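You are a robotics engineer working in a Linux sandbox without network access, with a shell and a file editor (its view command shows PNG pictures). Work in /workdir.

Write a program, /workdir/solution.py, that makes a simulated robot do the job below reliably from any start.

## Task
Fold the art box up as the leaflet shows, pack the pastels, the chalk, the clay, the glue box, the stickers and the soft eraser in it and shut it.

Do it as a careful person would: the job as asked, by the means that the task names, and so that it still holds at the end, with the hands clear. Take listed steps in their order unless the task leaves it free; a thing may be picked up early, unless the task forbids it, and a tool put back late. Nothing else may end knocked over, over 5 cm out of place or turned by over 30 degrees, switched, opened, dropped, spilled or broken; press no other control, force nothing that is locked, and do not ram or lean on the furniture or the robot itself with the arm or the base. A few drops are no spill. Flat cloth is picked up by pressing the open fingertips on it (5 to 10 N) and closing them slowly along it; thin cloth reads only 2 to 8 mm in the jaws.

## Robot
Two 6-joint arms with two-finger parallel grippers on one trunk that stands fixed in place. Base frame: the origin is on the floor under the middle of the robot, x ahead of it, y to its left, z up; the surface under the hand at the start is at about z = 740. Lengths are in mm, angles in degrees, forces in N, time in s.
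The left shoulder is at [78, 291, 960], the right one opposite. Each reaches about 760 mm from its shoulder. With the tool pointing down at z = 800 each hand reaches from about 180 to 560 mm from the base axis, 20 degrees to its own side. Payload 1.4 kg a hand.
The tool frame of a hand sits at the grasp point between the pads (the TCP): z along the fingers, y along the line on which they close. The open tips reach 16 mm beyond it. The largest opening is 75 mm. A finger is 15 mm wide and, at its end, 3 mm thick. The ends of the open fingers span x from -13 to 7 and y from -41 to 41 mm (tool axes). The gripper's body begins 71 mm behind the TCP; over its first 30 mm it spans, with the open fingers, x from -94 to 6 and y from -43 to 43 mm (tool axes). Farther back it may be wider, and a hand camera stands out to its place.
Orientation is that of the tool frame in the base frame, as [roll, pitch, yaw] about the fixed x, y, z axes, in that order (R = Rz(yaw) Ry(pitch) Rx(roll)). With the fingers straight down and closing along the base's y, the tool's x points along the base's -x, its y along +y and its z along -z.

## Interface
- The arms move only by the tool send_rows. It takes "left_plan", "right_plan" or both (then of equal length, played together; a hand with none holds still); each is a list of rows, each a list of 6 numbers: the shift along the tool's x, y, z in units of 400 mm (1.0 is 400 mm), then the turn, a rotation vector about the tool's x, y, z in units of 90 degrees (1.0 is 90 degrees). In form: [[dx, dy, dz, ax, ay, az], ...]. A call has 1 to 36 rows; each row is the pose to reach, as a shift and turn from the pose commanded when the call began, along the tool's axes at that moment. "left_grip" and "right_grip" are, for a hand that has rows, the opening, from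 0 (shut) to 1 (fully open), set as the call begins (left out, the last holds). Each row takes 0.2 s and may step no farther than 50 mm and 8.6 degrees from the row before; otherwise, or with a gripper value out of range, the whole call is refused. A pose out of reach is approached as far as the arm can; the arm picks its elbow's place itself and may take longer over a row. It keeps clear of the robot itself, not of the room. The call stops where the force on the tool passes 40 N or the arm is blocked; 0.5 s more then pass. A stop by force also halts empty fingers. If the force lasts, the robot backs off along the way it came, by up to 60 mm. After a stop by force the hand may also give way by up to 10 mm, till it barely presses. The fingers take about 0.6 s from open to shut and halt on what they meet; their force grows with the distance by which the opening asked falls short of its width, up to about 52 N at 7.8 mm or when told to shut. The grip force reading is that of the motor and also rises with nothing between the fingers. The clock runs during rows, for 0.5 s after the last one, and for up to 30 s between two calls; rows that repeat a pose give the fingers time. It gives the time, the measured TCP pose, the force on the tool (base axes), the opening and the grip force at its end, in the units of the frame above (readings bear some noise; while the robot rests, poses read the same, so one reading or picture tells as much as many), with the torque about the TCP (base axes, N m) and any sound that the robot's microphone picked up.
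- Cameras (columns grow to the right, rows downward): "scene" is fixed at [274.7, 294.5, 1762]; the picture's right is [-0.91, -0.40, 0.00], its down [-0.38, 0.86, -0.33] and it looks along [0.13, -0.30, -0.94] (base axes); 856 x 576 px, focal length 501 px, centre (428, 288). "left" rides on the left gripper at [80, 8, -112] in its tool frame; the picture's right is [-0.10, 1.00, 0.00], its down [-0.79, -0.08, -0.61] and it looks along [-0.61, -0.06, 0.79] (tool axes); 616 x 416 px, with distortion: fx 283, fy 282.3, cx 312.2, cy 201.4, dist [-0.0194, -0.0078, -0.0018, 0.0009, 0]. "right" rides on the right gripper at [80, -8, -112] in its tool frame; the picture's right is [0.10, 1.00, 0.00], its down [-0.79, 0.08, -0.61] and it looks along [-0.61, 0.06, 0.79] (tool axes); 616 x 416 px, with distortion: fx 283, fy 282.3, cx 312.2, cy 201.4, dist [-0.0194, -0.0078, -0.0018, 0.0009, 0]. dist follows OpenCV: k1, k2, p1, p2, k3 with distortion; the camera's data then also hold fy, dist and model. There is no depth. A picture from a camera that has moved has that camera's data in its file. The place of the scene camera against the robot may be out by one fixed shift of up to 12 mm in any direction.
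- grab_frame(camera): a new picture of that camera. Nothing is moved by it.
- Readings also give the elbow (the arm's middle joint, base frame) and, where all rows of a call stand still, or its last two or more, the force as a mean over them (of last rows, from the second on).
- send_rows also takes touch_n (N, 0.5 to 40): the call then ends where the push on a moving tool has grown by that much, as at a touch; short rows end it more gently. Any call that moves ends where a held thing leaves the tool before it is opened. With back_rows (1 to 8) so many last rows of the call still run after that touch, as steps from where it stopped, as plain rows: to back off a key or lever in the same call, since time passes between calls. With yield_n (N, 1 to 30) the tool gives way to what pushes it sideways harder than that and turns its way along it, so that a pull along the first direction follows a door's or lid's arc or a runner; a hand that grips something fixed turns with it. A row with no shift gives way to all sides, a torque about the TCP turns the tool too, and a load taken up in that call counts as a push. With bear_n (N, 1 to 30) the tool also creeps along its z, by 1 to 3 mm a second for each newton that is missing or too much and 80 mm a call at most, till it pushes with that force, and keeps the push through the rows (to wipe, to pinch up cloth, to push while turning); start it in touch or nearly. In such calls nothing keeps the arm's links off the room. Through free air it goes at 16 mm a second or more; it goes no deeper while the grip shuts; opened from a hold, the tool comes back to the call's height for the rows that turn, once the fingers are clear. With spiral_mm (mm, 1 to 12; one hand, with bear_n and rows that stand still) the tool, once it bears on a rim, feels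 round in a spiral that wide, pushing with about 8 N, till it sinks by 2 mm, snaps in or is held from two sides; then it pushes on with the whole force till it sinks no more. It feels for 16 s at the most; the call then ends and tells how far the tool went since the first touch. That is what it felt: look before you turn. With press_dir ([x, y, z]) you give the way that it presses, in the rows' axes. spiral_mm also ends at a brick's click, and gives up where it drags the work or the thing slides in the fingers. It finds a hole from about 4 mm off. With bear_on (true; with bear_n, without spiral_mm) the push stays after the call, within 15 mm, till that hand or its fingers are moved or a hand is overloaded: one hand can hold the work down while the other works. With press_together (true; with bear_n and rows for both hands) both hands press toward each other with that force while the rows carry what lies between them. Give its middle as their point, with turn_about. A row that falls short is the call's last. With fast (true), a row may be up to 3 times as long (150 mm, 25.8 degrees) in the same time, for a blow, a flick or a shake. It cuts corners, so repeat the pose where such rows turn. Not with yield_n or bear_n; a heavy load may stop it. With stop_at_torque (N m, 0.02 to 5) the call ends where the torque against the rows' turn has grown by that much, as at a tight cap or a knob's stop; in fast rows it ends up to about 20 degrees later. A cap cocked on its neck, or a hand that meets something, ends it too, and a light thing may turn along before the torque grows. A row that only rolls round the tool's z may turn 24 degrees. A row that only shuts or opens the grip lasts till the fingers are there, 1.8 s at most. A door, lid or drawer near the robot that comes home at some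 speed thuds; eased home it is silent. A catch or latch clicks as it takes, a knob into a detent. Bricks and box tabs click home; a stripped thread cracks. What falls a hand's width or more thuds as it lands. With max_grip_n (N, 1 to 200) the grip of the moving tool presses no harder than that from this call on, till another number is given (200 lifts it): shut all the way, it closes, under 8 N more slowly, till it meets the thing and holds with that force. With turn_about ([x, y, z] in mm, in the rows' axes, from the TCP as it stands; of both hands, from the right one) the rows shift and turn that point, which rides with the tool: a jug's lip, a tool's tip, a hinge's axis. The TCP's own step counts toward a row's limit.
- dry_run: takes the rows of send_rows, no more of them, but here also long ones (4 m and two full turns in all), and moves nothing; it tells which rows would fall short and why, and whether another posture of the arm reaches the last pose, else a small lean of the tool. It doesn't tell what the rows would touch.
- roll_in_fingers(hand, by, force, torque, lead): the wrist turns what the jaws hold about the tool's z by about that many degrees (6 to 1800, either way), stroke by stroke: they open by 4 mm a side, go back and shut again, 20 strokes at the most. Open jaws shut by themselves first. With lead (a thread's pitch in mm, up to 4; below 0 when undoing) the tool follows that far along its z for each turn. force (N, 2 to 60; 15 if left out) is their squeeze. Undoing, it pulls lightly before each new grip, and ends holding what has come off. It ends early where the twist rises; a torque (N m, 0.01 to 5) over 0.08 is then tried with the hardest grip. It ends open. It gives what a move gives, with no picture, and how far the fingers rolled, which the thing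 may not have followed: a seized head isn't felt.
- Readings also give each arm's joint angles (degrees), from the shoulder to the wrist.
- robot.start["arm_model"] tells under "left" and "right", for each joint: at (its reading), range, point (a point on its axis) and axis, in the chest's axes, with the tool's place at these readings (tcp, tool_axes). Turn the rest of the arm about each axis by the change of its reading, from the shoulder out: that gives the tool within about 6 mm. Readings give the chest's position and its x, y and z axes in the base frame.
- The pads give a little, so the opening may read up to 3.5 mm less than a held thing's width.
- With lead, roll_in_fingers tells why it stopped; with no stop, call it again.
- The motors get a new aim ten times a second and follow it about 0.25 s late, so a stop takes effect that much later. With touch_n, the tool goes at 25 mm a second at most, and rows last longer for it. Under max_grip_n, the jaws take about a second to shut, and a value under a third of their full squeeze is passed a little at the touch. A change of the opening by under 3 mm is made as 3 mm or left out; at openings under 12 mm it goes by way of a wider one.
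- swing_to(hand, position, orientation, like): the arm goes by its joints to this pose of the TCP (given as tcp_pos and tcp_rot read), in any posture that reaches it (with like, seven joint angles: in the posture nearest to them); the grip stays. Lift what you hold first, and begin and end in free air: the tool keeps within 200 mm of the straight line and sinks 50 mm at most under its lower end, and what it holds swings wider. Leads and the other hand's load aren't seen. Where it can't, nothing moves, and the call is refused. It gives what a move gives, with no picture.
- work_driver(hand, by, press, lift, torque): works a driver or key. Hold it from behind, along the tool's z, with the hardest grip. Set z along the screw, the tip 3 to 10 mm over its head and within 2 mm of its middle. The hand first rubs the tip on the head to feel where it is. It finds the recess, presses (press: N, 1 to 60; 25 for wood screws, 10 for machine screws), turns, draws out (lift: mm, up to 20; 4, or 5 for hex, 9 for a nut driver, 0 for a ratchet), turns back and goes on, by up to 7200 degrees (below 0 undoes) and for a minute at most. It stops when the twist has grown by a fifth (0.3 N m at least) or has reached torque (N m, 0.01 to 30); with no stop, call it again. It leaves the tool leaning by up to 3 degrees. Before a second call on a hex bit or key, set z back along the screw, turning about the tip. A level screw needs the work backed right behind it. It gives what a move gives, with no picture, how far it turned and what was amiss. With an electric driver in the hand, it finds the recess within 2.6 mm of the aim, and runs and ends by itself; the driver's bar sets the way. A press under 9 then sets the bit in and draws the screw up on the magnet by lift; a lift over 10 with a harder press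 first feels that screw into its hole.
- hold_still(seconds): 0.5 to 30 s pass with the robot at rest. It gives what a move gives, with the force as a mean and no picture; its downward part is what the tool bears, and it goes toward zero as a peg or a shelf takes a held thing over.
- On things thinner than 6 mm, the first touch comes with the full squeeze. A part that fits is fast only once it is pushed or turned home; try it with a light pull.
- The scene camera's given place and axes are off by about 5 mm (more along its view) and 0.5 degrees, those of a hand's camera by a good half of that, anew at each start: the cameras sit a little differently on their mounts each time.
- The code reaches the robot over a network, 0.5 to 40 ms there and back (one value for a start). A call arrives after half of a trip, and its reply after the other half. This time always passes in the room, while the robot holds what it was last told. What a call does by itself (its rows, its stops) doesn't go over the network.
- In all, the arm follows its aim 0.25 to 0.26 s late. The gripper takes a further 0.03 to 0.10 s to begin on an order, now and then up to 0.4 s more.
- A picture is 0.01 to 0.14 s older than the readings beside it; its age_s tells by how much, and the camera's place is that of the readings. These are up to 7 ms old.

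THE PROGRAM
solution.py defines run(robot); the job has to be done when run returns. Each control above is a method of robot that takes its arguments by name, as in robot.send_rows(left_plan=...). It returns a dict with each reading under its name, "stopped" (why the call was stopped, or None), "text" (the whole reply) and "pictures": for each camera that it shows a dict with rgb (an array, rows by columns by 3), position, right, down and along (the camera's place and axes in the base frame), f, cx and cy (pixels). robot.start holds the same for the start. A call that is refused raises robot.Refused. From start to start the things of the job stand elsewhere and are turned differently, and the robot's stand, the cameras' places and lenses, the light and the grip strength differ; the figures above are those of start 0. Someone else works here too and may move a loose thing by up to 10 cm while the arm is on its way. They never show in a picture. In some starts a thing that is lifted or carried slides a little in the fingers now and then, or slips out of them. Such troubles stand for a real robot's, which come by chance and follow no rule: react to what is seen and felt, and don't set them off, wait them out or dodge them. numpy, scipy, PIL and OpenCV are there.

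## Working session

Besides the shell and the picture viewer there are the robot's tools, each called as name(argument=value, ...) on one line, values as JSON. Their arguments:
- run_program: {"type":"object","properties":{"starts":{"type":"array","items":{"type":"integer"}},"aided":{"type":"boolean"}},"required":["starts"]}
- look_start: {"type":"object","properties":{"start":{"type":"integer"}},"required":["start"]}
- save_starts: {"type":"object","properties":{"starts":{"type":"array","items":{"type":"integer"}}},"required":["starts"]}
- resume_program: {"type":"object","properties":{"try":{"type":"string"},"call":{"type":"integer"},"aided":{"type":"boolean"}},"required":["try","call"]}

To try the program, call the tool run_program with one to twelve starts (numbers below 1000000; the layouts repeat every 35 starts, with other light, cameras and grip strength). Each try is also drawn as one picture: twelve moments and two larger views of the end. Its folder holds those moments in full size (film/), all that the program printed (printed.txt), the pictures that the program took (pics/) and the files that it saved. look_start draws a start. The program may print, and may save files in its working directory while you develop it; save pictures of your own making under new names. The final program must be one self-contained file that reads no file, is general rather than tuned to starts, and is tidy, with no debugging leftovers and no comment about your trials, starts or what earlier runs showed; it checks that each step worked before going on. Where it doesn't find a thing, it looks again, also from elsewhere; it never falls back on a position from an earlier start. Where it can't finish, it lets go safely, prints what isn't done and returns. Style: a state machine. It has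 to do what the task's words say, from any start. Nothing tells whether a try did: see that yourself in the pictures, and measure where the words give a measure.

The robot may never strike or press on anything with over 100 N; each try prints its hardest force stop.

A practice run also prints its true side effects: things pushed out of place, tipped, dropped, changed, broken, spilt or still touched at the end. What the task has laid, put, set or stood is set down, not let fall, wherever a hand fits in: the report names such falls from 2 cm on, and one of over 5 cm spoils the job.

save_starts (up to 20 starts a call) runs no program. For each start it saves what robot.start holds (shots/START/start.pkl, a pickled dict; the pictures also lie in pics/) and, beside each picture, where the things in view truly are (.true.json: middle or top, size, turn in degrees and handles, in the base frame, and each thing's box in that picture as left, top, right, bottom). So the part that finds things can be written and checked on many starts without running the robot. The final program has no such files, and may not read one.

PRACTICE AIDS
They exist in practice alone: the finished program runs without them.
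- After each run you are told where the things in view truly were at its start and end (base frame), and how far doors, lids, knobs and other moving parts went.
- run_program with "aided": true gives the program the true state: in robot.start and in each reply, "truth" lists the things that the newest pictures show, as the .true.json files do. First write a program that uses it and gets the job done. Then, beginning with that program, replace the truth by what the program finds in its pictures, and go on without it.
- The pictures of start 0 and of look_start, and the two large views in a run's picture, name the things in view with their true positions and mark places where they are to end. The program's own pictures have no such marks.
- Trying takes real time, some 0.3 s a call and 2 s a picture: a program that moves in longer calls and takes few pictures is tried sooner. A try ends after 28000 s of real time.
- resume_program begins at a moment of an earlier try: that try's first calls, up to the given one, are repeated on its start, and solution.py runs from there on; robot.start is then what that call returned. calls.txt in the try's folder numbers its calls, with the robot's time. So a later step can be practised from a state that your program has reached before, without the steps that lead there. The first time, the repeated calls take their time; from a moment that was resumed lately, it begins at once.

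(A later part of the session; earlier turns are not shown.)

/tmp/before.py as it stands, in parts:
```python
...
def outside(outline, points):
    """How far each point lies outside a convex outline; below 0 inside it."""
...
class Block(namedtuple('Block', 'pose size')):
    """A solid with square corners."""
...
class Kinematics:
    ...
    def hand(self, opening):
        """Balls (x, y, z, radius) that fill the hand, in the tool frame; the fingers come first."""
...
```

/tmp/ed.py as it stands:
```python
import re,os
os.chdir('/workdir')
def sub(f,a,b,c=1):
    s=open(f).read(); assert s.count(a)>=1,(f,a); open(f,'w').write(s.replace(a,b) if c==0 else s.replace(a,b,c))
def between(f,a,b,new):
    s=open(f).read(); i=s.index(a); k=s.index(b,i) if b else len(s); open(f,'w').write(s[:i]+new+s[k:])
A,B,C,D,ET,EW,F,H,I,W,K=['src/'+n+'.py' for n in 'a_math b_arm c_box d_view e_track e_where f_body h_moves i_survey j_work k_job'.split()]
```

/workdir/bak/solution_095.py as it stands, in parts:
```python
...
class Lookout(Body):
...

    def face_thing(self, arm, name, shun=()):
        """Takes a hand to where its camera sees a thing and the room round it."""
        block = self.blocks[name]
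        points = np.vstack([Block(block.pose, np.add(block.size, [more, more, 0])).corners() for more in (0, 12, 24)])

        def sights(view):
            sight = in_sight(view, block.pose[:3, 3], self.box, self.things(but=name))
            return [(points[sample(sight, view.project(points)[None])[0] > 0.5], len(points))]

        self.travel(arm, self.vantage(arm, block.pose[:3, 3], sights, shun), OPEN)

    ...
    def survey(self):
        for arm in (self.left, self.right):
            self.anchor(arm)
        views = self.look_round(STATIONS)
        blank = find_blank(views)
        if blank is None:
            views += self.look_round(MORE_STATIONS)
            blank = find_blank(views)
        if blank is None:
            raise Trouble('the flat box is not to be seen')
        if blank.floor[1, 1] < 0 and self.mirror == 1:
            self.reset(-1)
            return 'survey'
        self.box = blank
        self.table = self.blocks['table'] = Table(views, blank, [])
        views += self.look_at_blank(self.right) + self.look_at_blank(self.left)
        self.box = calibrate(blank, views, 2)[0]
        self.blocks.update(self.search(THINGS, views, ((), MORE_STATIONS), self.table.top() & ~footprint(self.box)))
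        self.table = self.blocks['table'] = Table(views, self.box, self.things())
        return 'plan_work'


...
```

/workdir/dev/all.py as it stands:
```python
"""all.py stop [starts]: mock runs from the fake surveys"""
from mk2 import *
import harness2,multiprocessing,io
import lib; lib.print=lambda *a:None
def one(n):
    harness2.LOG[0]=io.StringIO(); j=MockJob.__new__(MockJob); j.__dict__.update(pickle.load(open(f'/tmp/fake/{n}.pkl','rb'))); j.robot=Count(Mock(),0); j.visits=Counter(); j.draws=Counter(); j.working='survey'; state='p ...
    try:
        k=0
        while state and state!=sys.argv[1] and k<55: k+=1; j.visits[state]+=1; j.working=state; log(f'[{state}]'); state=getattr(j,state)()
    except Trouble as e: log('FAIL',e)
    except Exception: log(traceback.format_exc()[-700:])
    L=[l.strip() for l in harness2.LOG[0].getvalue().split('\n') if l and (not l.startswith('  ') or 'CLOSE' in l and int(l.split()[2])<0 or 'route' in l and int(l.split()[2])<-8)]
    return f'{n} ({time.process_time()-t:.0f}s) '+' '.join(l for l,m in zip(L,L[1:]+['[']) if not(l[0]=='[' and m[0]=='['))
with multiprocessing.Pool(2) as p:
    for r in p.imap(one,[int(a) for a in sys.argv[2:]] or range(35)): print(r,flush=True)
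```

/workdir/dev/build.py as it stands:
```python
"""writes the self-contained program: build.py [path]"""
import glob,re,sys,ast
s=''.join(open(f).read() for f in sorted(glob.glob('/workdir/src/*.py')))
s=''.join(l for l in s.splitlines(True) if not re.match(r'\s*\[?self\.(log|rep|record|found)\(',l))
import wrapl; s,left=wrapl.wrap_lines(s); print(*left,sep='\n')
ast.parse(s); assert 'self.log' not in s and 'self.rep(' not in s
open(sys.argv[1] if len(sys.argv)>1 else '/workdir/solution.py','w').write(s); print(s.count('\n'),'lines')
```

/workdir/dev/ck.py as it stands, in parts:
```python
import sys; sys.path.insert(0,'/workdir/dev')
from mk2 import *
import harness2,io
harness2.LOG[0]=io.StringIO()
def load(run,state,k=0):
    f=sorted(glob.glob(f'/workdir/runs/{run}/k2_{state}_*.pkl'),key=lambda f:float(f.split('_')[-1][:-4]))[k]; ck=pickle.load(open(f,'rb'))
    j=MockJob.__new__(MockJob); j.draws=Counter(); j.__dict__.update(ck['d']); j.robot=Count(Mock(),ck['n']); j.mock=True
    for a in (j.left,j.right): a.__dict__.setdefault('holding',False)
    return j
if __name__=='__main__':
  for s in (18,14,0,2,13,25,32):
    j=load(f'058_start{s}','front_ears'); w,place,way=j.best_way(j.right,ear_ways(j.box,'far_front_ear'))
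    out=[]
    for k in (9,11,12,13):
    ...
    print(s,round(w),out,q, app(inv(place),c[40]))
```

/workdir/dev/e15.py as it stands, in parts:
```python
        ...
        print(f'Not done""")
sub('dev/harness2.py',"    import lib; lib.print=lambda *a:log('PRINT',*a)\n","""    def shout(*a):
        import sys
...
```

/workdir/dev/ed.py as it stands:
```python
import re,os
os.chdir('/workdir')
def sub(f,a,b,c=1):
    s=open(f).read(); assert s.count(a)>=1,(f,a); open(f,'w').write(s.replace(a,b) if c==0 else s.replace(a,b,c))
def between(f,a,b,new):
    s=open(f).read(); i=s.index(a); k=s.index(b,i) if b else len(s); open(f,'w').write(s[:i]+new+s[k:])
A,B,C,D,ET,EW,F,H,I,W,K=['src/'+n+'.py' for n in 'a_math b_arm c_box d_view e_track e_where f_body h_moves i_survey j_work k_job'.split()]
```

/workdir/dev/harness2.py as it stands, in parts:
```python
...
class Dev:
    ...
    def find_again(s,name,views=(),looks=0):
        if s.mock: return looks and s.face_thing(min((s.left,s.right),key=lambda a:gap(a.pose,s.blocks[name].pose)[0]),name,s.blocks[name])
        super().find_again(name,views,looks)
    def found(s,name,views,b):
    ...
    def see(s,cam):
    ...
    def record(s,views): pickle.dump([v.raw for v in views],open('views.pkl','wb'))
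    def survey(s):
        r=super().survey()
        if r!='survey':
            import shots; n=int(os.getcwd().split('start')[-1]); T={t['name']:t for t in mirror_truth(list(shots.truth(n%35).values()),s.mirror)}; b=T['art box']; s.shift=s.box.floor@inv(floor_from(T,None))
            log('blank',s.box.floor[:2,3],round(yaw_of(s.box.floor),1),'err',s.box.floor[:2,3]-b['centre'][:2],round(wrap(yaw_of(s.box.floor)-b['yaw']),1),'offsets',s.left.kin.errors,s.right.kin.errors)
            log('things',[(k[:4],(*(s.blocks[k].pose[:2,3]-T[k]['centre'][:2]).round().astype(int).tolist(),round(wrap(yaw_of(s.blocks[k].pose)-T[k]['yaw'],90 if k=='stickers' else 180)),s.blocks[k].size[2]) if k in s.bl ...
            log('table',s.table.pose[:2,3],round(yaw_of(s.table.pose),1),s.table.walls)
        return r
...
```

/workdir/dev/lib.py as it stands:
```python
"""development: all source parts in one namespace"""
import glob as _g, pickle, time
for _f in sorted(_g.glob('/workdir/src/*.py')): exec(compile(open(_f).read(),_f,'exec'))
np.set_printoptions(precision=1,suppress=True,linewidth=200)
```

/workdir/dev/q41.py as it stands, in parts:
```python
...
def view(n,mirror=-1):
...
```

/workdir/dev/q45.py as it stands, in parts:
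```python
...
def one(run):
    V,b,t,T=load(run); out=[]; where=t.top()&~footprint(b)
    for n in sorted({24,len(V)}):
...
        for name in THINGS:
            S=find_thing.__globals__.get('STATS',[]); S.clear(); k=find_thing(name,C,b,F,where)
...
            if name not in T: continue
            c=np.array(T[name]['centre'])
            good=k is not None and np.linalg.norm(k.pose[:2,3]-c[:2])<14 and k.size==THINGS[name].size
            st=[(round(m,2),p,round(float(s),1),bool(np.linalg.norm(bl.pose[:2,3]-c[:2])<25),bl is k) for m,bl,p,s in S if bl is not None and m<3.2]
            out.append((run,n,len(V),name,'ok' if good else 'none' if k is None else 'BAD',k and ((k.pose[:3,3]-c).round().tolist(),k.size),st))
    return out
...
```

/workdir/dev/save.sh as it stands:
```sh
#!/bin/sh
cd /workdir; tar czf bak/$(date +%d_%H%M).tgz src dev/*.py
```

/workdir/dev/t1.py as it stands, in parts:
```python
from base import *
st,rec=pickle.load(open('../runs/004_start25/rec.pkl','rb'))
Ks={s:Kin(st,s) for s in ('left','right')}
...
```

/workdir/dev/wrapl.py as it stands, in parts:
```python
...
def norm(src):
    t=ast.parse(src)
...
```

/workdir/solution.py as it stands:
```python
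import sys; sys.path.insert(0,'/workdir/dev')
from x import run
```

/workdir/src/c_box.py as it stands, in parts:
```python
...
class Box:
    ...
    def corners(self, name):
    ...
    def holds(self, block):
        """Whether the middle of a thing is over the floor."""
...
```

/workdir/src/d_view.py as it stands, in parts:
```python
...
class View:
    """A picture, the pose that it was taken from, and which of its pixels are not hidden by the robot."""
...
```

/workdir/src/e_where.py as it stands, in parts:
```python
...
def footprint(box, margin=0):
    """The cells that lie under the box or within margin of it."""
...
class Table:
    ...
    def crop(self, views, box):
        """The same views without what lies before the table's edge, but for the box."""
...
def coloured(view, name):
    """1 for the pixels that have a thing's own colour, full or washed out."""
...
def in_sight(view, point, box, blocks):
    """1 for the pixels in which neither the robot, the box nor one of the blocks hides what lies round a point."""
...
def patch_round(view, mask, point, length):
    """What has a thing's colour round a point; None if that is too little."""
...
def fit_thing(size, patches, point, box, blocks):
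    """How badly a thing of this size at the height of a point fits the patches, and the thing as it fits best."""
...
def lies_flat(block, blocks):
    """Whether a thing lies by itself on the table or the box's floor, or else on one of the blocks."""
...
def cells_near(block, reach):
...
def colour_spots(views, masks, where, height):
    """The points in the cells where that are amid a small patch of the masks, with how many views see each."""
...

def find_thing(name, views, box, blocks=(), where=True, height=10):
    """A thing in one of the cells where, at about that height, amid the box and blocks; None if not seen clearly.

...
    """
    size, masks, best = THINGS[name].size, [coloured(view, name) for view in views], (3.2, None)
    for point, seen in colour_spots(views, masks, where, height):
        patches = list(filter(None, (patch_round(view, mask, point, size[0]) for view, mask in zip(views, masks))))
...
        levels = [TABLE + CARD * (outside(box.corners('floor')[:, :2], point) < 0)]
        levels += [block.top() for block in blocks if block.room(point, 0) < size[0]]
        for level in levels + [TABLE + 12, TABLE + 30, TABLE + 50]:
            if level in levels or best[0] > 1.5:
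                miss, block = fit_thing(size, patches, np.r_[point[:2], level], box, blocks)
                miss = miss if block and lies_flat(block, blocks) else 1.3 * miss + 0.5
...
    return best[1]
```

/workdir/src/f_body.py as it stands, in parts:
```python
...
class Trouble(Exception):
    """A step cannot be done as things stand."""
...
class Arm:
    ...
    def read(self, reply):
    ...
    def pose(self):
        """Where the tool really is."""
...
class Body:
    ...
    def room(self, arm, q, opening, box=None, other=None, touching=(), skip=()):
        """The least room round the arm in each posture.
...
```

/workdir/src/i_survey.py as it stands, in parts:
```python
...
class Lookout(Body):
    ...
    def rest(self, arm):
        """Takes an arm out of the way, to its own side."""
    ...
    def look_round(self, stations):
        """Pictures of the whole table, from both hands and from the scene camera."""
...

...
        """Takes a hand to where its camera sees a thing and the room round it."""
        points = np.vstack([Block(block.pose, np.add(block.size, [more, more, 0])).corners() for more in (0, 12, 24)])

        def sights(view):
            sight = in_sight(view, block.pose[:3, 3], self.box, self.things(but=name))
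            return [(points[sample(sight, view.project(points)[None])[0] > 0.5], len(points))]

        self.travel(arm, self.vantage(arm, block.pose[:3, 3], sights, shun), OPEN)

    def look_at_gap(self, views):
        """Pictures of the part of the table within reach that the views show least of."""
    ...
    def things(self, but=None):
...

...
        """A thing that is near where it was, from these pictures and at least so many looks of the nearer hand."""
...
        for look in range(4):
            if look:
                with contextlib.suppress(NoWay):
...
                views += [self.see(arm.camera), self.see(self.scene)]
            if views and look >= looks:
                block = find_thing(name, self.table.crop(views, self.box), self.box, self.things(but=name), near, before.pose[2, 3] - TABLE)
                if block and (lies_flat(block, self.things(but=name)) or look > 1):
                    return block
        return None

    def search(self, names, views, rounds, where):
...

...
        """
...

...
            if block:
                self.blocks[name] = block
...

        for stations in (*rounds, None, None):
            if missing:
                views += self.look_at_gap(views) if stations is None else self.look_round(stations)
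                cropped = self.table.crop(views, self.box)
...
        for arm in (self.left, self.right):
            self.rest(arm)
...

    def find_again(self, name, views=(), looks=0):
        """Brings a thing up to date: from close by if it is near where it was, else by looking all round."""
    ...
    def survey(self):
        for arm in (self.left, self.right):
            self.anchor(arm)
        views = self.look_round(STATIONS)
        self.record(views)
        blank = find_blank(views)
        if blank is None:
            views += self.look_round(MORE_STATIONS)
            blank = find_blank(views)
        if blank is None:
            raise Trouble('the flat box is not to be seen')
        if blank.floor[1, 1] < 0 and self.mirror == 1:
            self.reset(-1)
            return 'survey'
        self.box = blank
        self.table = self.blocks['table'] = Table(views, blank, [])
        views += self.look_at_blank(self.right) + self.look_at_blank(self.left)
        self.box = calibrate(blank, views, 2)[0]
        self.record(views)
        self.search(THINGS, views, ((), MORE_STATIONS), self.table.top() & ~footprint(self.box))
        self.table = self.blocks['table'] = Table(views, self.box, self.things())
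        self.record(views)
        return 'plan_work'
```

View /tmp/a.png

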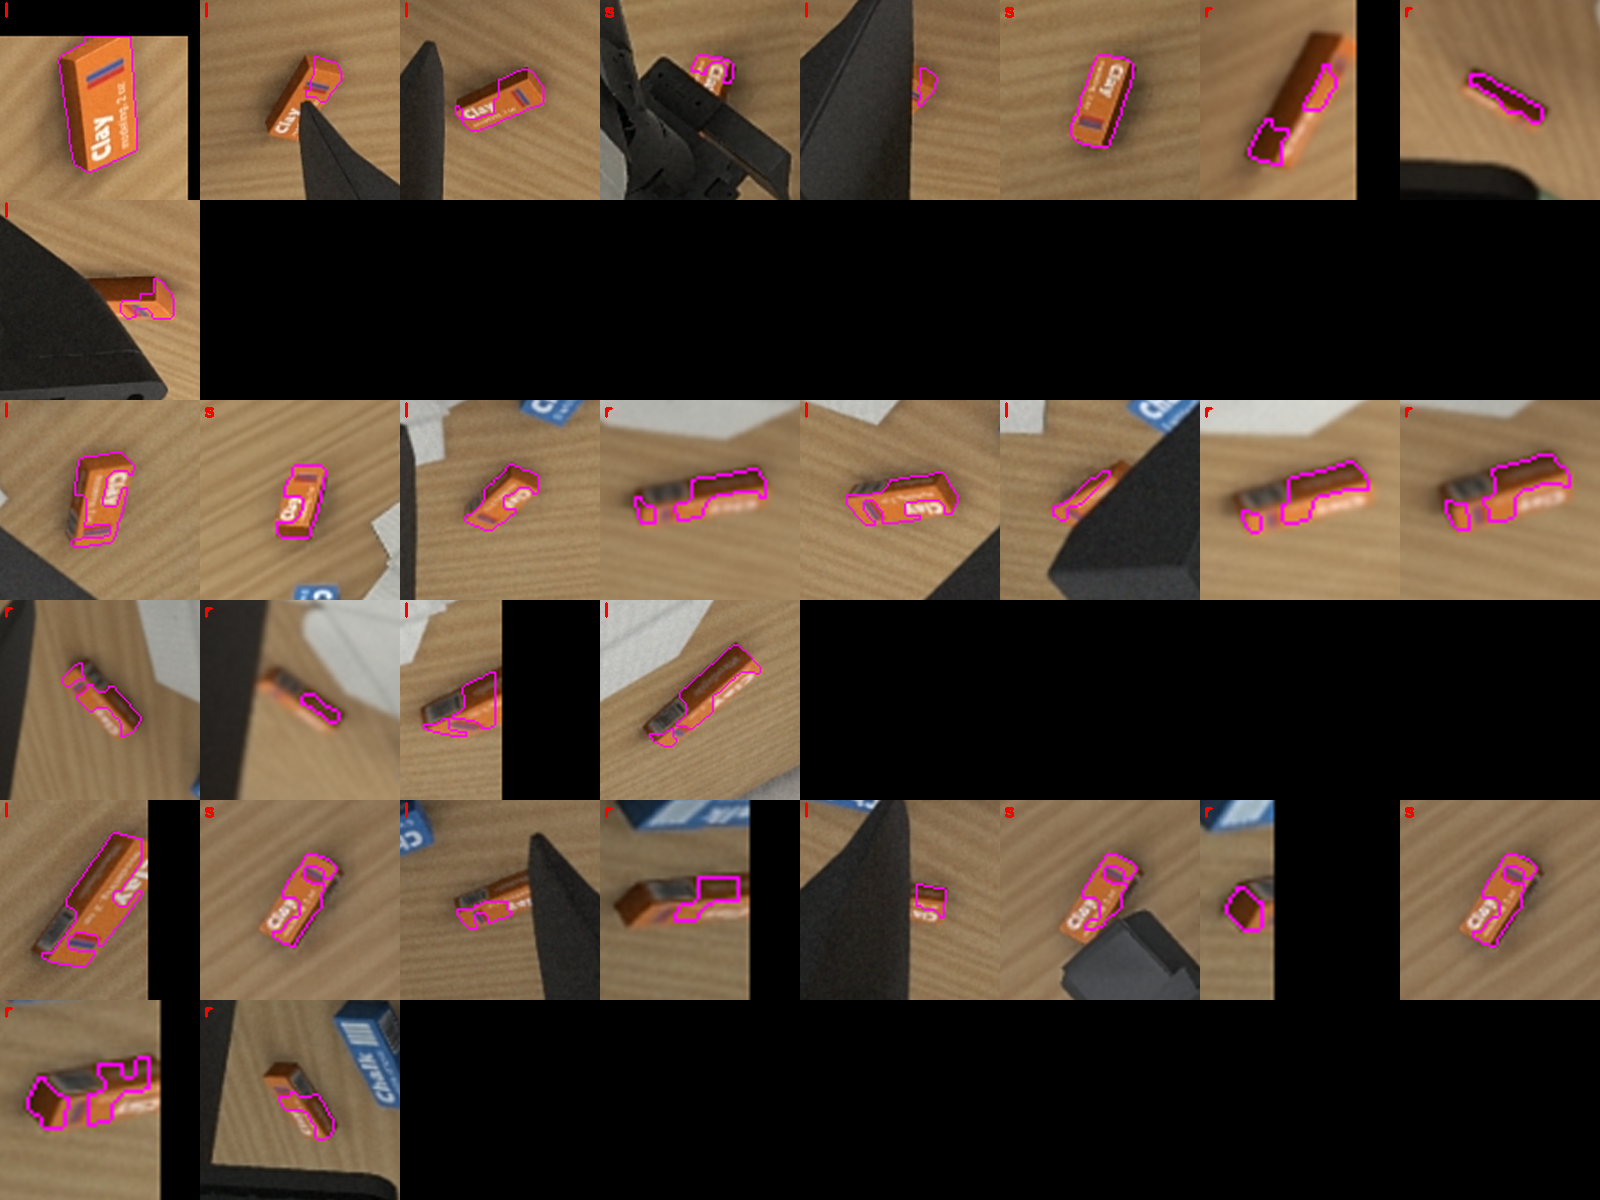

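```bash
cd /workdir/dev; cat > /tmp/e.py <<'EOF'
from ed import *
between(EW,"def find_thing(",None,'''def find_thing(name, views, box, blocks=(), where=True, height=10):
    """A thing in one of the cells where, at about that height, amid the box and blocks; None if not seen clearly.

    It counts against a spot if few of the views that see it show a patch of the thing's size there.
    """
    size, masks, best = THINGS[name].size, [coloured(view, name) for view in views], (3.2, None)
    for point, seen in colour_spots(views, masks, where, height):
        patches = list(filter(None, (patch_round(view, mask, point, size[0]) for view, mask in zip(views, masks))))
        doubt = 6 * max(0.55 - len(patches) / (seen + 0.1), 0)
        levels = [TABLE + CARD * (outside(box.corners('floor')[:, :2], point) < 0)]
        levels += [block.top() for block in blocks if block.room(point, 0) < size[0]]
        for level in levels + [TABLE + 12, TABLE + 30, TABLE + 50]:
            if level in levels or best[0] > 1.5:
                miss, block = fit_thing(size, patches, np.r_[point[:2], level], box, blocks)
                miss = miss if block and lies_flat(block, blocks) else 1.3 * miss + 0.5
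                best = min(best, (miss + doubt, block), key=lambda fit: fit[0])
    return best[1]
''')
sub(I,'''    def face_thing(self, arm, name, shun=()):
        """Takes a hand to where its camera sees a thing and the room round it."""
        block = self.blocks[name]
''','''    def face_thing(self, arm, name, block, shun=()):
        """Takes a hand to where its camera sees a thing and the room round it."""
''')
between(I,"    def find_near(","    def survey(",'''    def find_near(self, name, before, views, looks):
        """A thing that is near where it was, from these pictures and at least so many looks of the nearer hand."""
        near, arm = cells_near(before, 160), min((self.left, self.right), key=lambda arm: gap(arm.pose, before.pose)[0])
        for look in range(4):
            if look:
                with contextlib.suppress(NoWay):
                    self.face_thing(arm, name, before, [view for view in views if view.camera is arm.camera])
                views += [self.see(arm.camera), self.see(self.scene)]
            if views and look >= looks:
                block = find_thing(name, self.table.crop(views, self.box), self.box, self.things(but=name), near, before.pose[2, 3] - TABLE)
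                if block and (lies_flat(block, self.things(but=name)) or look > 1):
                    return block
        return None

    def search(self, names, views, rounds, where):
        """Finds these things in the cells where, and gives the names of those that are not to be seen.

        While one is missing it looks from more places, and at last closely at whatever has its colour.
        """
        missing = list(names)

        def note(name, block):
            if block:
                self.blocks[name] = block
                missing.remove(name)

        for stations in (*rounds, None, None):
            if missing:
                views += self.look_at_gap(views) if stations is None else self.look_round(stations)
                cropped = self.table.crop(views, self.box)
                for name in list(missing):
                    note(name, find_thing(name, cropped, self.box, self.things(but=name), where))
        for name in list(missing):
            for point, _ in colour_spots(cropped, [coloured(view, name) for view in cropped], where, 10)[:2]:
                note(name, name in missing and self.find_near(name, Block(pose(point), THINGS[name].size), [], 1))
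        for arm in (self.left, self.right):
            self.rest(arm)
        return missing

    def find_again(self, name, views=(), looks=0):
        """Brings a thing up to date: from close by if it is near where it was, else by looking all round."""
        views = list(views)
        block = self.find_near(name, self.blocks[name], views, looks) if name in self.blocks else None
        if block:
            self.blocks[name] = block
        elif self.search([name], views, (STATIONS, MORE_STATIONS), self.table.top()):
            if name in self.blocks and not self.box.holds(self.blocks[name]):
                del self.blocks[name]
            raise Trouble(f'the {name} is not to be seen')
        self.found(name, views, self.blocks[name])

''')
sub(I,"        self.blocks.update(self.search(THINGS, views, ((), MORE_STATIONS), self.table.top() & ~footprint(self.box)))\n",
      "        self.search(THINGS, views, ((), MORE_STATIONS), self.table.top() & ~footprint(self.box))\n")
sub('dev/harness2.py',"s.blocks[name].pose)[0]),name)","s.blocks[name].pose)[0]),name,s.blocks[name])")
EOF
PYTHONPATH=. python3 /tmp/e.py; grep -n "def reset" -A14 ../src/f_body.py; grep -n "search(\|find_near(\|face_thing(" ../src/*.py
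python3 - <<'EOF'
s=open('q45.py').read()
s=s.replace("        C=t.crop(V[:n],b)\n","        C=t.crop(V[:n],b); F=[]\n")
s=s.replace("k=find_thing(name,C,b,[],where)\n","k=find_thing(name,C,b,F,where)\n            if name in T and k is not None:\n                z=find_thing(name,C,b,F,where&~cells_near(k,45))\n                if z is not None and np.linalg.norm(z.pose[:2,3]-k.pose[:2,3])>25: print('  FALSE if hidden',run,n,name,z.pose[:3,3],z.size,flush=True)\n            F+=[k] if k else []\n")
open('q45.py','w').write(s)
EOF
OMP_NUM_THREADS=1 timeout 570 python3 q45.py 2>&1 | sed 's/np.float64//g' | cut -c1-250
```

```text
92:    def reset(self, mirror):
93-        self.left, self.right, self.scene = Arm('left', mirror), Arm('right', mirror), Camera('scene')
94-        self.mirror, self.box, self.blocks, self.heard = mirror, None, {}, ''
95-        self.note(self.reply)
96-
97-    def note(self, reply):
98-        self.reply = {name: value for name, value in reply.items() if name != 'pictures'}
99-        for arm in (self.left, self.right):
100-            arm.read(reply)
101-        self.heard += ' '.join(line for line in reply.get('text', '').split('\n') if line.startswith('heard'))
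102-        return reply
103-
104-    def other(self, arm):
105-        return self.right if arm is self.left else self.left
106-
../src/f_body.py:242:            short = re.search(r'out of reach.*\(row (\d+):.*short by ([\d.]+) mm and ([\d.]+)', reply['text'])
../src/f_body.py:253:                done = int(re.search(r'row (\d+)', stop + ' row 1')[1])  # the fingers only lost touch with something
../src/i_survey.py:132:    def face_thing(self, arm, name, block, shun=()):
../src/i_survey.py:180:    def find_near(self, name, before, views, looks):
../src/i_survey.py:186:                    self.face_thing(arm, name, before, [view for view in views if view.camera is arm.camera])
../src/i_survey.py:194:    def search(self, names, views, rounds, where):
../src/i_survey.py:214:                note(name, name in missing and self.find_near(name, Block(pose(point), THINGS[name].size), [], 1))
../src/i_survey.py:222:        block = self.find_near(name, self.blocks[name], views, looks) if name in self.blocks else None
../src/i_survey.py:225:        elif self.search([name], views, (STATIONS, MORE_STATIONS), self.table.top()):
../src/i_survey.py:250:        self.search(THINGS, views, ((), MORE_STATIONS), self.table.top() & ~footprint(self.box))
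069_start3 24 36 clay none None []
069_start4 24 36 glue box none None []
069_start4 36 36 glue box none None []
069_start7 24 36 stickers none None []
069_start7 36 36 stickers none None []
070_start4 24 38 glue box none None []
070_start7 24 38 stickers none None []
073_start4 24 38 glue box none None []
073_start7 24 38 stickers none None []
075_start2104 24 38 glue box none None []
075_start2107 24 38 stickers none None []
078_start2209 24 38 glue box none None []
078_start2212 24 38 stickers none None []
078_start2244 24 38 glue box none None []
078_start2247 24 38 stickers none None []
081_start2323 24 36 clay none None []
105_start3504 24 40 glue box none None []
105_start3507 24 38 stickers none None []
Counter({'ok': 582, 'none': 18})
```

```bash
cd /workdir/dev; F=$(ls ../runs/0{75,78,81,87}_*/thing_*.pkl ../runs/10*/thing_*.pkl | sed 's|../runs/||; s|.pkl||'); echo $F | wc -w; OMP_NUM_THREADS=1 timeout 570 python3 treg.py $F 2>&1 | cut -c1-200 > /tmp/treg.txt; cat /tmp/treg.txt
```

```text
993
075_start2104/thing_081 clay 4 NONE [505.   8. 749.]
075_start2107/thing_724 stickers 2 NONE [  67. -482.  750.]
075_start2118/thing_392 clay 2 BAD [ 4.9 -2.5 -0.2] -7 (75, 30, 18) 0 True 0.3
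075_start2122/thing_392 pastels 2 NONE [330.  -6. 751.]
075_start2126/thing_342 pastels 2 NONE [332.  -9. 751.]
075_start2130/thing_502 soft eraser 6 BAD [1.2 0.3 0. ] -1 (60, 16, 26) 90 True 0.1
075_start2130/thing_508 soft eraser 2 BAD [-0.9 -0.6  0. ] 0 (60, 16, 26) 90 True 0.1
075_start2130/thing_520 soft eraser 4 BAD [ 6.3 -2.5 -5. ] -4 (60, 26, 16) 90 True 0.1
075_start2130/thing_523 soft eraser 2 BAD [ 5.  -5.2 -5. ] -6 (60, 26, 16) 90 True 0.1
075_start2130/thing_531 soft eraser 2 BAD [ 0.7 -1.1  0. ] 0 (60, 16, 26) 90 True 0.1
075_start2130/thing_534 soft eraser 2 BAD [ 1.3 -1.4  0. ] 0 (60, 16, 26) 90 True 0.1
075_start2130/thing_546 soft eraser 2 BAD [ 6.4 -3.2 -6.2] 0 (60, 26, 16) 90 True 0.1
075_start2132/thing_431 clay 2 NONE [341. -70. 752.]
075_start2133/thing_421 pastels 2 NONE [331. -27. 751.]
078_start2206/thing_334 pastels 2 NONE [331. -10. 751.]
078_start2209/thing_081 clay 4 NONE [505.   8. 749.]
078_start2212/thing_523 stickers 2 NONE [  67. -482.  750.]
078_start2214/thing_350 pastels 2 NONE [351.  -6. 751.]
078_start2221/thing_655 clay 2 BAD [ 8.6 -5.6 -0.2] 1 (75, 30, 18) 0 True 0.2
078_start2224/thing_376 chalk 2 NONE [363. -33. 770.]
078_start2244/thing_081 clay 4 NONE [505.   8. 749.]
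078_start2247/thing_506 clay 2 BAD [-5.9 -5.9  0. ] 19 (75, 30, 18) 0 True 0.1
078_start2247/thing_515 clay 2 BAD [-5.7 -5.9  0. ] 19 (75, 30, 18) 0 True 0.1
078_start2247/thing_575 stickers 2 NONE [ 188. -606.  750.]
081_start2316/thing_425 stickers 2 BAD [-3.5  4.4 -0.2] 6 (50, 50, 20) 0 True 0.2
081_start2318/thing_480 soft eraser 2 NONE [347. -66. 769.]
081_start2318/thing_561 pastels 20 BAD [  0.8   4.2 -21.7] 0 (92, 54, 17) 30 True 1.2
081_start2318/thing_570 pastels 4 BAD [ -5.1   2.7 -21.7] 4 (92, 54, 17) 30 True 0.3
081_start2318/thing_608 chalk 2 NONE [336.  -4. 770.]
081_start2322/thing_362 pastels 2 NONE [333.  -9. 751.]
081_start2323/thing_1024 chalk 4 NONE [485. 300. 750.]
081_start2323/thing_1070 chalk 2 NONE [485. 300. 750.]
081_start2323/thing_1116 chalk 2 NONE [485. 300. 750.]
081_start2323/thing_1165 chalk 4 NONE [485. 300. 750.]
081_start2323/thing_1211 chalk 2 NONE [485. 300. 750.]
081_start2323/thing_1304 chalk 2 NONE [485. 300. 750.]
081_start2323/thing_1387 chalk 2 NONE [485. 300. 750.]
081_start2323/thing_1470 chalk 2 NONE [485. 300. 750.]
081_start2323/thing_1519 chalk 4 NONE [485. 300. 750.]
081_start2323/thing_1568 chalk 4 NONE [485. 300. 750.]
081_start2323/thing_1614 chalk 2 NONE [485. 300. 750.]
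081_start2323/thing_1711 chalk 4 NONE [485. 300. 750.]
081_start2323/thing_1757 chalk 2 NONE [485. 300. 750.]
081_start2323/thing_1803 chalk 2 NONE [485. 300. 750.]
081_start2323/thing_1889 chalk 4 NONE [485. 300. 750.]
081_start2323/thing_1935 chalk 2 NONE [485. 300. 750.]
081_start2323/thing_1981 chalk 2 NONE [485. 300. 750.]
081_start2323/thing_2038 chalk 2 NONE [485. 300. 750.]
081_start2323/thing_2084 chalk 2 NONE [485. 300. 750.]
081_start2323/thing_2133 chalk 4 NONE [485. 300. 750.]
081_start2323/thing_2179 chalk 2 NONE [485. 300. 750.]
081_start2323/thing_2262 chalk 2 NONE [485. 300. 750.]
081_start2323/thing_2311 chalk 4 NONE [485. 300. 750.]
081_start2323/thing_2357 chalk 2 NONE [485. 300. 750.]
081_start2323/thing_2417 chalk 4 NONE [485. 300. 750.]
081_start2323/thing_2463 chalk 2 NONE [485. 300. 750.]
081_start2323/thing_2549 chalk 4 NONE [485. 300. 750.]
081_start2323/thing_2598 chalk 4 NONE [485. 300. 750.]
081_start2323/thing_2644 chalk 2 NONE [485. 300. 750.]
081_start2323/thing_2727 chalk 2 NONE [485. 300. 750.]
081_start2323/thing_491 pastels 2 NONE [336.   0. 751.]
081_start2323/thing_542 chalk 4 NONE [485. 300. 750.]
081_start2323/thing_590 chalk 4 NONE [485. 300. 750.]
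081_start2323/thing_638 chalk 4 NONE [485. 300. 750.]
081_start2323/thing_686 chalk 4 NONE [485. 300. 750.]
081_start2323/thing_735 chalk 4 NONE [485. 300. 750.]
081_start2323/thing_784 chalk 4 NONE [485. 300. 750.]
081_start2323/thing_833 chalk 4 NONE [485. 300. 750.]
081_start2323/thing_882 chalk 4 NONE [485. 300. 750.]
081_start2323/thing_938 chalk 2 NONE [485. 300. 750.]
081_start2324/thing_364 pastels 2 NONE [331.  -9. 751.]
081_start2324/thing_427 stickers 2 NONE [ 608. -388.  750.]
081_start2334/thing_402 clay 2 NONE [420. -68. 752.]
081_start2344/thing_454 stickers 2 BAD [-0.6 -3.1 -0.2] -7 (50, 50, 20) 0 True 0.2
087_start2418/thing_418 clay 2 NONE [341. -66. 752.]
087_start2418/thing_481 soft eraser 4 BAD [-6.8  8.4 12.7] 15 (60, 26, 16) 90 True 0.2
087_start2433/thing_371 pastels 2 NONE [330.  -7. 751.]
087_start2448/thing_466 clay 2 NONE [ 340. -121.  752.]
105_start3504/thing_095 pastels 2 BAD [ 24.8  -7.8 -13.5] 4 (92, 54, 17) 18 True 0.2
105_start3504/thing_099 pastels 2 BAD [ 26.    6.1 -13.5] 0 (92, 54, 17) 18 True 0.2
105_start3504/thing_1016 clay 30 NONE [380.  21.   9.]
105_start3504/thing_1078 clay 30 NONE [380.  21.   9.]
105_start3504/thing_1149 clay 30 NONE [380.  21.   9.]
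105_start3504/thing_1211 clay 30 NONE [380.  21.   9.]
105_start3504/thing_1283 clay 30 NONE [380.  21.   9.]
105_start3504/thing_1344 clay 30 NONE [380.  21.   9.]
105_start3504/thing_136 pastels 22 BAD [ -0.5   0.5 -13.5] -2 (92, 54, 17) 18 True 1.0
105_start3504/thing_139 pastels 2 BAD [ 29.6  -0.1 -13.5] 4 (92, 54, 17) 18 True 0.1
105_start3504/thing_1416 clay 30 NONE [380.  21.   9.]
105_start3504/thing_142 pastels 2 BAD [ 23.9   2.4 -13.5] -1 (92, 54, 17) 18 True 0.1
105_start3504/thing_523 clay 30 NONE [380.  21.   9.]
105_start3504/thing_594 clay 30 NONE [380.  21.   9.]
105_start3504/thing_610 soft eraser 2 BAD [-9.5  5.6 -0.2] -78 (60, 26, 16) 0 True 0.1
105_start3504/thing_665 clay 30 NONE [380.  21.   9.]
105_start3504/thing_668 chalk 2 BAD [-12.3  -3.5   8. ] 7 (85, 21, 36) 0 True 0.1
105_start3504/thing_751 clay 30 NONE [380.  21.   9.]
105_start3504/thing_812 clay 30 NONE [380.  21.   9.]
105_start3504/thing_882 clay 30 NONE [380.  21.   9.]
105_start3504/thing_944 clay 30 NONE [380.  21.   9.]
105_start3507/thing_550 stickers 2 NONE [  67. -482.  750.]
893 of 993 ok; mean [ 1.2 -0.1  0.1  0.3] sd [1.7 1.5 0.3 1. ] cpu 0.1200447928331467 0.4
```

```bash
cd /workdir/dev; F=$(grep thing_ /tmp/treg.txt | grep -v "3504.*clay 30" | awk '{print $1}' | awk '!/2323/ || n++<4'); cp ../src/e_where.py /tmp/e_where_new.py; sed -i 's/doubt = 6 \* max/doubt = 0 * max/' ../src/e_where.py; OMP_NUM_THREADS=1 python3 treg.py $F 2>&1 | cut -c1-200 > /tmp/treg0.txt; cp /tmp/e_where_new.py ../src/e_where.py; for f in $F; do a=$(grep "^$f " /tmp/treg.txt | grep -o "NONE\|BAD"); b=$(grep "^$f " /tmp/treg0.txt | grep -o "NONE\|BAD"); echo "$f $a ${b:-ok}"; done | awk '$2!=$3'; tail -1 /tmp/treg0.txt; grep -n "chalk" ../runs/081_start2323/log.txt | head -8 | cut -c1-200; ls ../runs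 | grep 2323
```

```text
ValueError: max() iterable argument is empty
187:draw chalk [801. 390.] [621. 390.]
188:  found chalk [795.8 389.8 750.5] err [314.4  93.4   0.5] 5 (85, 36, 21) tilt 0 views 22
189:  pick chalk left [5.6 3.8]
194:  found chalk [795.2 390.1 750.5] err [313.8  93.8   0.5] 5 (85, 36, 21) tilt 0 views 4
195:  drawn chalk [173.9   3.7]
196:draw chalk [795. 390.] [615. 390.]
197:  found chalk [795.7 389.8 750.5] err [314.4  93.5   0.5] 5 (85, 36, 21) tilt 0 views 22
198:  pick chalk left [0.6 0.1]
081_start2323
```

```bash
cd /workdir/dev; cat > q47.py <<'EOF'
from th import *
import q44
for f in sys.argv[1:]:
    d,V=views(f); T={t['name']:t for v in V for t in v.raw['truth']}; name=d['name']; c=np.array(T[name]['centre'],float); box=d['box']
    print(f,d['before'].pose[:3,3],c); size=THINGS[name].size; masks=[coloured(v,name) for v in V]
    for point,seen in colour_spots(V,masks,np.linalg.norm(GRID-c[:2],axis=-1)<160,c[2]-TABLE):
        P=[patch_round(v,m,point,size[0]) for v,m in zip(V,masks)]
        print('  ',point,seen,[p is not None for p in P],[fit_thing(size,list(filter(None,P)),np.r_[point[:2],l],box,d['blocks'])[0] for l in (TABLE+3,TABLE+12)])
        for p in filter(None,P):
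            view,rim,scale=p; sight = cv2.erode(in_sight(view, np.r_[point[:2],TABLE+3] + [0, 0, size[2] / 2], box, d['blocks']), np.ones((int(2 * scale) * 2 + 7,) * 2)); reaches = rim @ COMPASS
            print('     whole',(reaches[sight[rim[:, 1], rim[:, 0]] < 0.5].max(0, initial=-np.inf) < reaches.max(0) - 8 * scale).sum())
EOF
python3 q47.py 078_start2206/thing_334 087_start2433/thing_371 087_start2418/thing_418 087_start2448/thing_466 105_start3507/thing_550; grep -n "found pastels" ../runs/087_start2433/log.txt | tail -3;  grep -n "found stickers" ../runs/105_start3507/log.txt | tail -4
```

```text
078_start2206/thing_334 [333.1  -9.8 751.3] [331. -10. 751.]
   [340.   0. 751.] 2.0 [True, True] [inf, inf]
     whole 13
     whole 8
087_start2433/thing_371 [331.8  -8.6 751.3] [330.  -7. 751.]
   [316. -20. 751.] 1.0 [True, False] [inf, inf]
     whole 12
087_start2418/thing_418 [342.3 -73.6 751.8] [341. -66. 752.]
   [188. -80. 752.] 1.0 [False, False] [inf, inf]
   [344. -68. 752.] 1.0 [True, False] [inf, inf]
     whole 13
087_start2448/thing_466 [ 342.5 -124.9  751.8] [ 340. -121.  752.]
   [ 228. -116.  752.] 1.0 [False, False] [inf, inf]
   [ 340. -124.  752.] 1.0 [True, False] [inf, inf]
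     whole 11
   [ 232. -236.  752.] 2.0 [False, False] [inf, inf]
105_start3507/thing_550 [  67.8 -481.7  750. ] [  67. -482.  750.]
   [  72. -472.  750.] 1.0 [True, False] [inf, inf]
     whole 11
149:  found pastels [464.4 504.7 748.5] err [0.4 2.  0.5] 0 (92, 54, 17) tilt 0 views 2
155:  found pastels [330.   -6.1 751.3] err [ 0.8 -1.1  0.3] 1 (92, 54, 17) tilt 0 views 2
247:  found stickers [  71.5 -548.1  750. ] err [ 2.9 -2.5  0. ] 1 (50, 50, 20) tilt 0 views 2
255:  found stickers [ 230.3 -638.3  750. ] err [ 3.9 -1.4  0. ] -2 (50, 50, 20) tilt 0 views 2
257:  found stickers [ 228.2 -637.4  750. ] err [ 1.8 -0.5  0. ] -1 (50, 50, 20) tilt 0 views 2
263:  found stickers [ 472.1 -157.   772.8] err [ 1.5  1.5 -0.2] 0 (50, 50, 20) tilt 0 views 2
```

```bash
cd /workdir; ls -t bak | head -3; rm -rf /tmp/old; mkdir -p /tmp/old; tar xf bak/$(ls -t bak | grep -v solution | head -1) -C /tmp/old; ls /tmp/old; diff /tmp/old/src/e_where.py src/e_where.py | head -20; cd /tmp/old/dev && sed -i 's|/workdir/src|/tmp/old/src|' lib.py && F=$(grep thing_ /tmp/treg.txt | grep -v "3504.*clay 30" | awk '{print $1}' | awk '!/2323/ || n++<4') && OMP_NUM_THREADS=1 python3 treg.py $F 2>&1 | cut -c1-200 > /tmp/treg0.txt; for f in $F; do a=$(grep "^$f " /tmp/treg.txt | grep -o "NONE\|BAD"); b=$(grep "^$f " /tmp/treg0.txt | grep -o "NONE\|BAD"); echo "$f $a ${b:-ok}"; done | awk '$2!=$3'; tail -2 /tmp/treg0.txt
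```

```text
02_0753.tgz
02_0608.tgz
solution_095.py
dev
src
148c148
<     return view.free * (1 - hidden)
---
>     return view.unhidden * (1 - hidden)
171a172
>         sight *= cv2.erode(view.free, np.ones((3, 3)))
215,218c216,218
< def find_thing(name, views, box, blocks=(), where=True, height=10):
<     """A thing in one of the cells where, at about that height, amid the box and blocks; None if not seen clearly."""
<     size, masks = THINGS[name].size, [coloured(view, name) for view in views]
<     share = from_above(views, masks, height)[0]
---
> def colour_spots(views, masks, where, height):
>     """The points in the cells where that are amid a small patch of the masks, with how many views see each."""
>     share, seen = from_above(views, masks, height)
221,223c221,231
<     peaks = sorted(np.argwhere((score > 0.12) & (score == cv2.dilate(score, np.ones((21, 21))))).tolist(), key=lambda k: -score[tuple(k)])
<     best = 3.2, None
<     for point in (np.r_[GRID[tuple(k)], TABLE + height] for k in peaks[:4]):
---
                                                                                         ~~~^^^^
ValueError: max() iterable argument is empty
```

```bash
cd /workdir/dev; cat > /tmp/e.py <<'EOF'
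from ed import *
between(I,"    def search(","    def find_again(",'''    def check_spots(self, name, views, where):
        """A thing from close looks at the spots that have its colour in some views; None if it is at none of them."""
        spots = colour_spots(views, [coloured(view, name) for view in views], where, 10)[:2]
        return next(filter(None, (self.find_near(name, Block(pose(point), THINGS[name].size), [], 1) for point, _ in spots)), None)

    def search(self, names, views, rounds, where):
        """Finds these things in the cells where, looking from more places while one is missing; gives those that stay so."""
        missing = list(names)
        for left, stations in zip(range(len(rounds) + 1, -1, -1), (*rounds, None, None)):
            if missing:
                views += self.look_at_gap(views) if stations is None else self.look_round(stations)
                cropped = self.table.crop(views, self.box)
            for name in list(missing):
                block = find_thing(name, cropped, self.box, self.things(but=name), where)
                block = block if block or left else self.check_spots(name, cropped, where)
                if block:
                    self.blocks[name] = block
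                    missing.remove(name)
        for arm in (self.left, self.right):
            self.rest(arm)
        return missing

''')
sub(I,'''        missing = list(names)
        for left, stations in zip(range(len(rounds) + 1, -1, -1), (*rounds, None, None)):
''','''        missing, rounds = list(names), [*rounds, None, None]
        while missing and rounds:
            stations = rounds.pop(0)
''')
sub(I,'''            if missing:
                views += self.look_at_gap(views) if stations is None else self.look_round(stations)
                cropped = self.table.crop(views, self.box)
''','''            views += self.look_at_gap(views) if stations is None else self.look_round(stations)
            cropped = self.table.crop(views, self.box)
''')
sub(I,"                block = block if block or left else self.check_spots(name, cropped, where)\n",
      "                if not block and not rounds:\n                    block = self.check_spots(name, cropped, where)\n")
EOF
PYTHONPATH=. python3 /tmp/e.py; grep -n "def check_spots" -A42 ../src/i_survey.py; python3 build.py; cd ..; python3 -c "import solution; print('imports ok')"; python3 -m pyflakes solution.py 2>&1 | head; wc -l solution.py; grep -n "STATS\|self\.log\|self\.found\|open(" solution.py; cd dev; timeout 200 python3 all.py - 4 2>&1 | tail -2 | cut -c1-900; cd ..; head -c 300 solution.py
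```

```text
194:    def check_spots(self, name, views, where):
195-        """A thing from close looks at the spots that have its colour in some views; None if it is at none of them."""
196-        spots = colour_spots(views, [coloured(view, name) for view in views], where, 10)[:2]
197-        return next(filter(None, (self.find_near(name, Block(pose(point), THINGS[name].size), [], 1) for point, _ in spots)), None)
198-
199-    def search(self, names, views, rounds, where):
200-        """Finds these things in the cells where, looking from more places while one is missing; gives those that stay so."""
201-        missing, rounds = list(names), [*rounds, None, None]
202-        while missing and rounds:
203-            stations = rounds.pop(0)
204-            views += self.look_at_gap(views) if stations is None else self.look_round(stations)
205-            cropped = self.table.crop(views, self.box)
206-            for name in list(missing):
207-                block = find_thing(name, cropped, self.box, self.things(but=name), where)
208-                if not block and not rounds:
209-                    block = self.check_spots(name, cropped, where)
210-                if block:
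211-                    self.blocks[name] = block
212-                    missing.remove(name)
213-        for arm in (self.left, self.right):
214-            self.rest(arm)
215-        return missing
216-
217-    def find_again(self, name, views=(), looks=0):
218-        """Brings a thing up to date: from close by if it is near where it was, else by looking all round."""
219-        views = list(views)
220-        block = self.find_near(name, self.blocks[name], views, looks) if name in self.blocks else None
221-        if block:
222-            self.blocks[name] = block
223-        elif self.search([name], views, (STATIONS, MORE_STATIONS), self.table.top()):
224-            if name in self.blocks and not self.box.holds(self.blocks[name]):
225-                del self.blocks[name]
226-            raise Trouble(f'the {name} is not to be seen')
227-        self.found(name, views, self.blocks[name])
228-
229-    def survey(self):
230-        for arm in (self.left, self.right):
231-            self.anchor(arm)
232-        views = self.look_round(STATIONS)
233-        self.record(views)
234-        blank = find_blank(views)
235-        if blank is None:
236-            views += self.look_round(MORE_STATIONS)

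2990 lines
imports ok
python3.13: No module named pyflakes
2990 solution.py
4 (11s) [plan_work] work [ 400. -130.] -15 [(410, -328, -15), (400, -130, -15)] {'clay', 'chalk', 'pastels'} ['pastels', 'clay'] 0 CARRY depth 39 23 380 top 116 AttributeError: 'View' object has no attribute 'unhidden'
"""Folds the art box from its flat blank, packs six things in it and shuts it.

Lengths are in mm, angles in degrees and forces in N. A pose is a 4 x 4 matrix.
"""
import contextlib
import copy
import functools
import itertools
import math
import re
from collections import Counter, namedtuple

impor
```

```bash
cd /workdir/dev; cat >> harness2.py <<'EOF'
View.__setstate__=lambda v,d:v.__dict__.update({'unhidden':d.get('free'),**d})
EOF
timeout 200 python3 all.py - 4 2>&1 | tail -2 | cut -c1-1200; cd ..; head -c 120 solution.py; grep -c unhidden solution.py; cp solution.py bak/solution_106.py; sh dev/save.sh
```

```text
4 (56s) [plan_work] work [ 400. -130.] -15 [(410, -328, -15), (400, -130, -15)] {'clay', 'chalk', 'pastels'} ['pastels', 'clay'] 0 CARRY depth 39 23 380 top 116 CARRY depth 99 73 73 top 80 CARRY depth 69 59 485 top 140 [drag_blank] drag 9 2 [ 410. -328.] -15 [drag_blank] drag 8 2 [ 402. -168.] -15 CLOSE right -17 [-61.5  75.6   1.4] [drag_blank] drag 9 2 [ 400. -130.] -15 [hook_side] plan 7 [front_ears] plan 12 [front_ears] plan -27 [front_ears] plan 6 [back_ears] plan 13 [back_ears] plan 6 (array([ 370., -180.]), 18) [raise_lid] plan 5 (array([ 395., -180.]), -14) [fold_wings] plan 12 (array([ 420., -180.]), -14) [fold_wings] plan 14 (array([ 420., -180.]), 10) [fold_wings] plan 16 [fold_wings] plan 17 [fold_flap] plan 6 (array([ 445., -105.]), -14) [set_box] plan -1 (array([ 420., -180.]), 10) [pack] CARRY depth 484 65 70 top 105 [pack] CARRY depth 374 119 125 top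 101 [pack] CARRY depth 368 125 125 top 100 [pack] draw chalk [702. -84.] [567. -48.] CLOSE right -1 [300.3  52.3  22.3] CLOSE right -1 [279.1  62.2  22.3] CARRY depth 126 72 72 top 143 [pack] draw glue box [  88. -512.] [ 268. -512.] CARRY depth 244 144 144 top 122 [pack] CARRY depth 273 139 144 top 121 [lower_lid] plan
"""Folds the art box from its flat blank, packs six things in it and shuts it.

Lengths are in mm, angles in degrees and4
```

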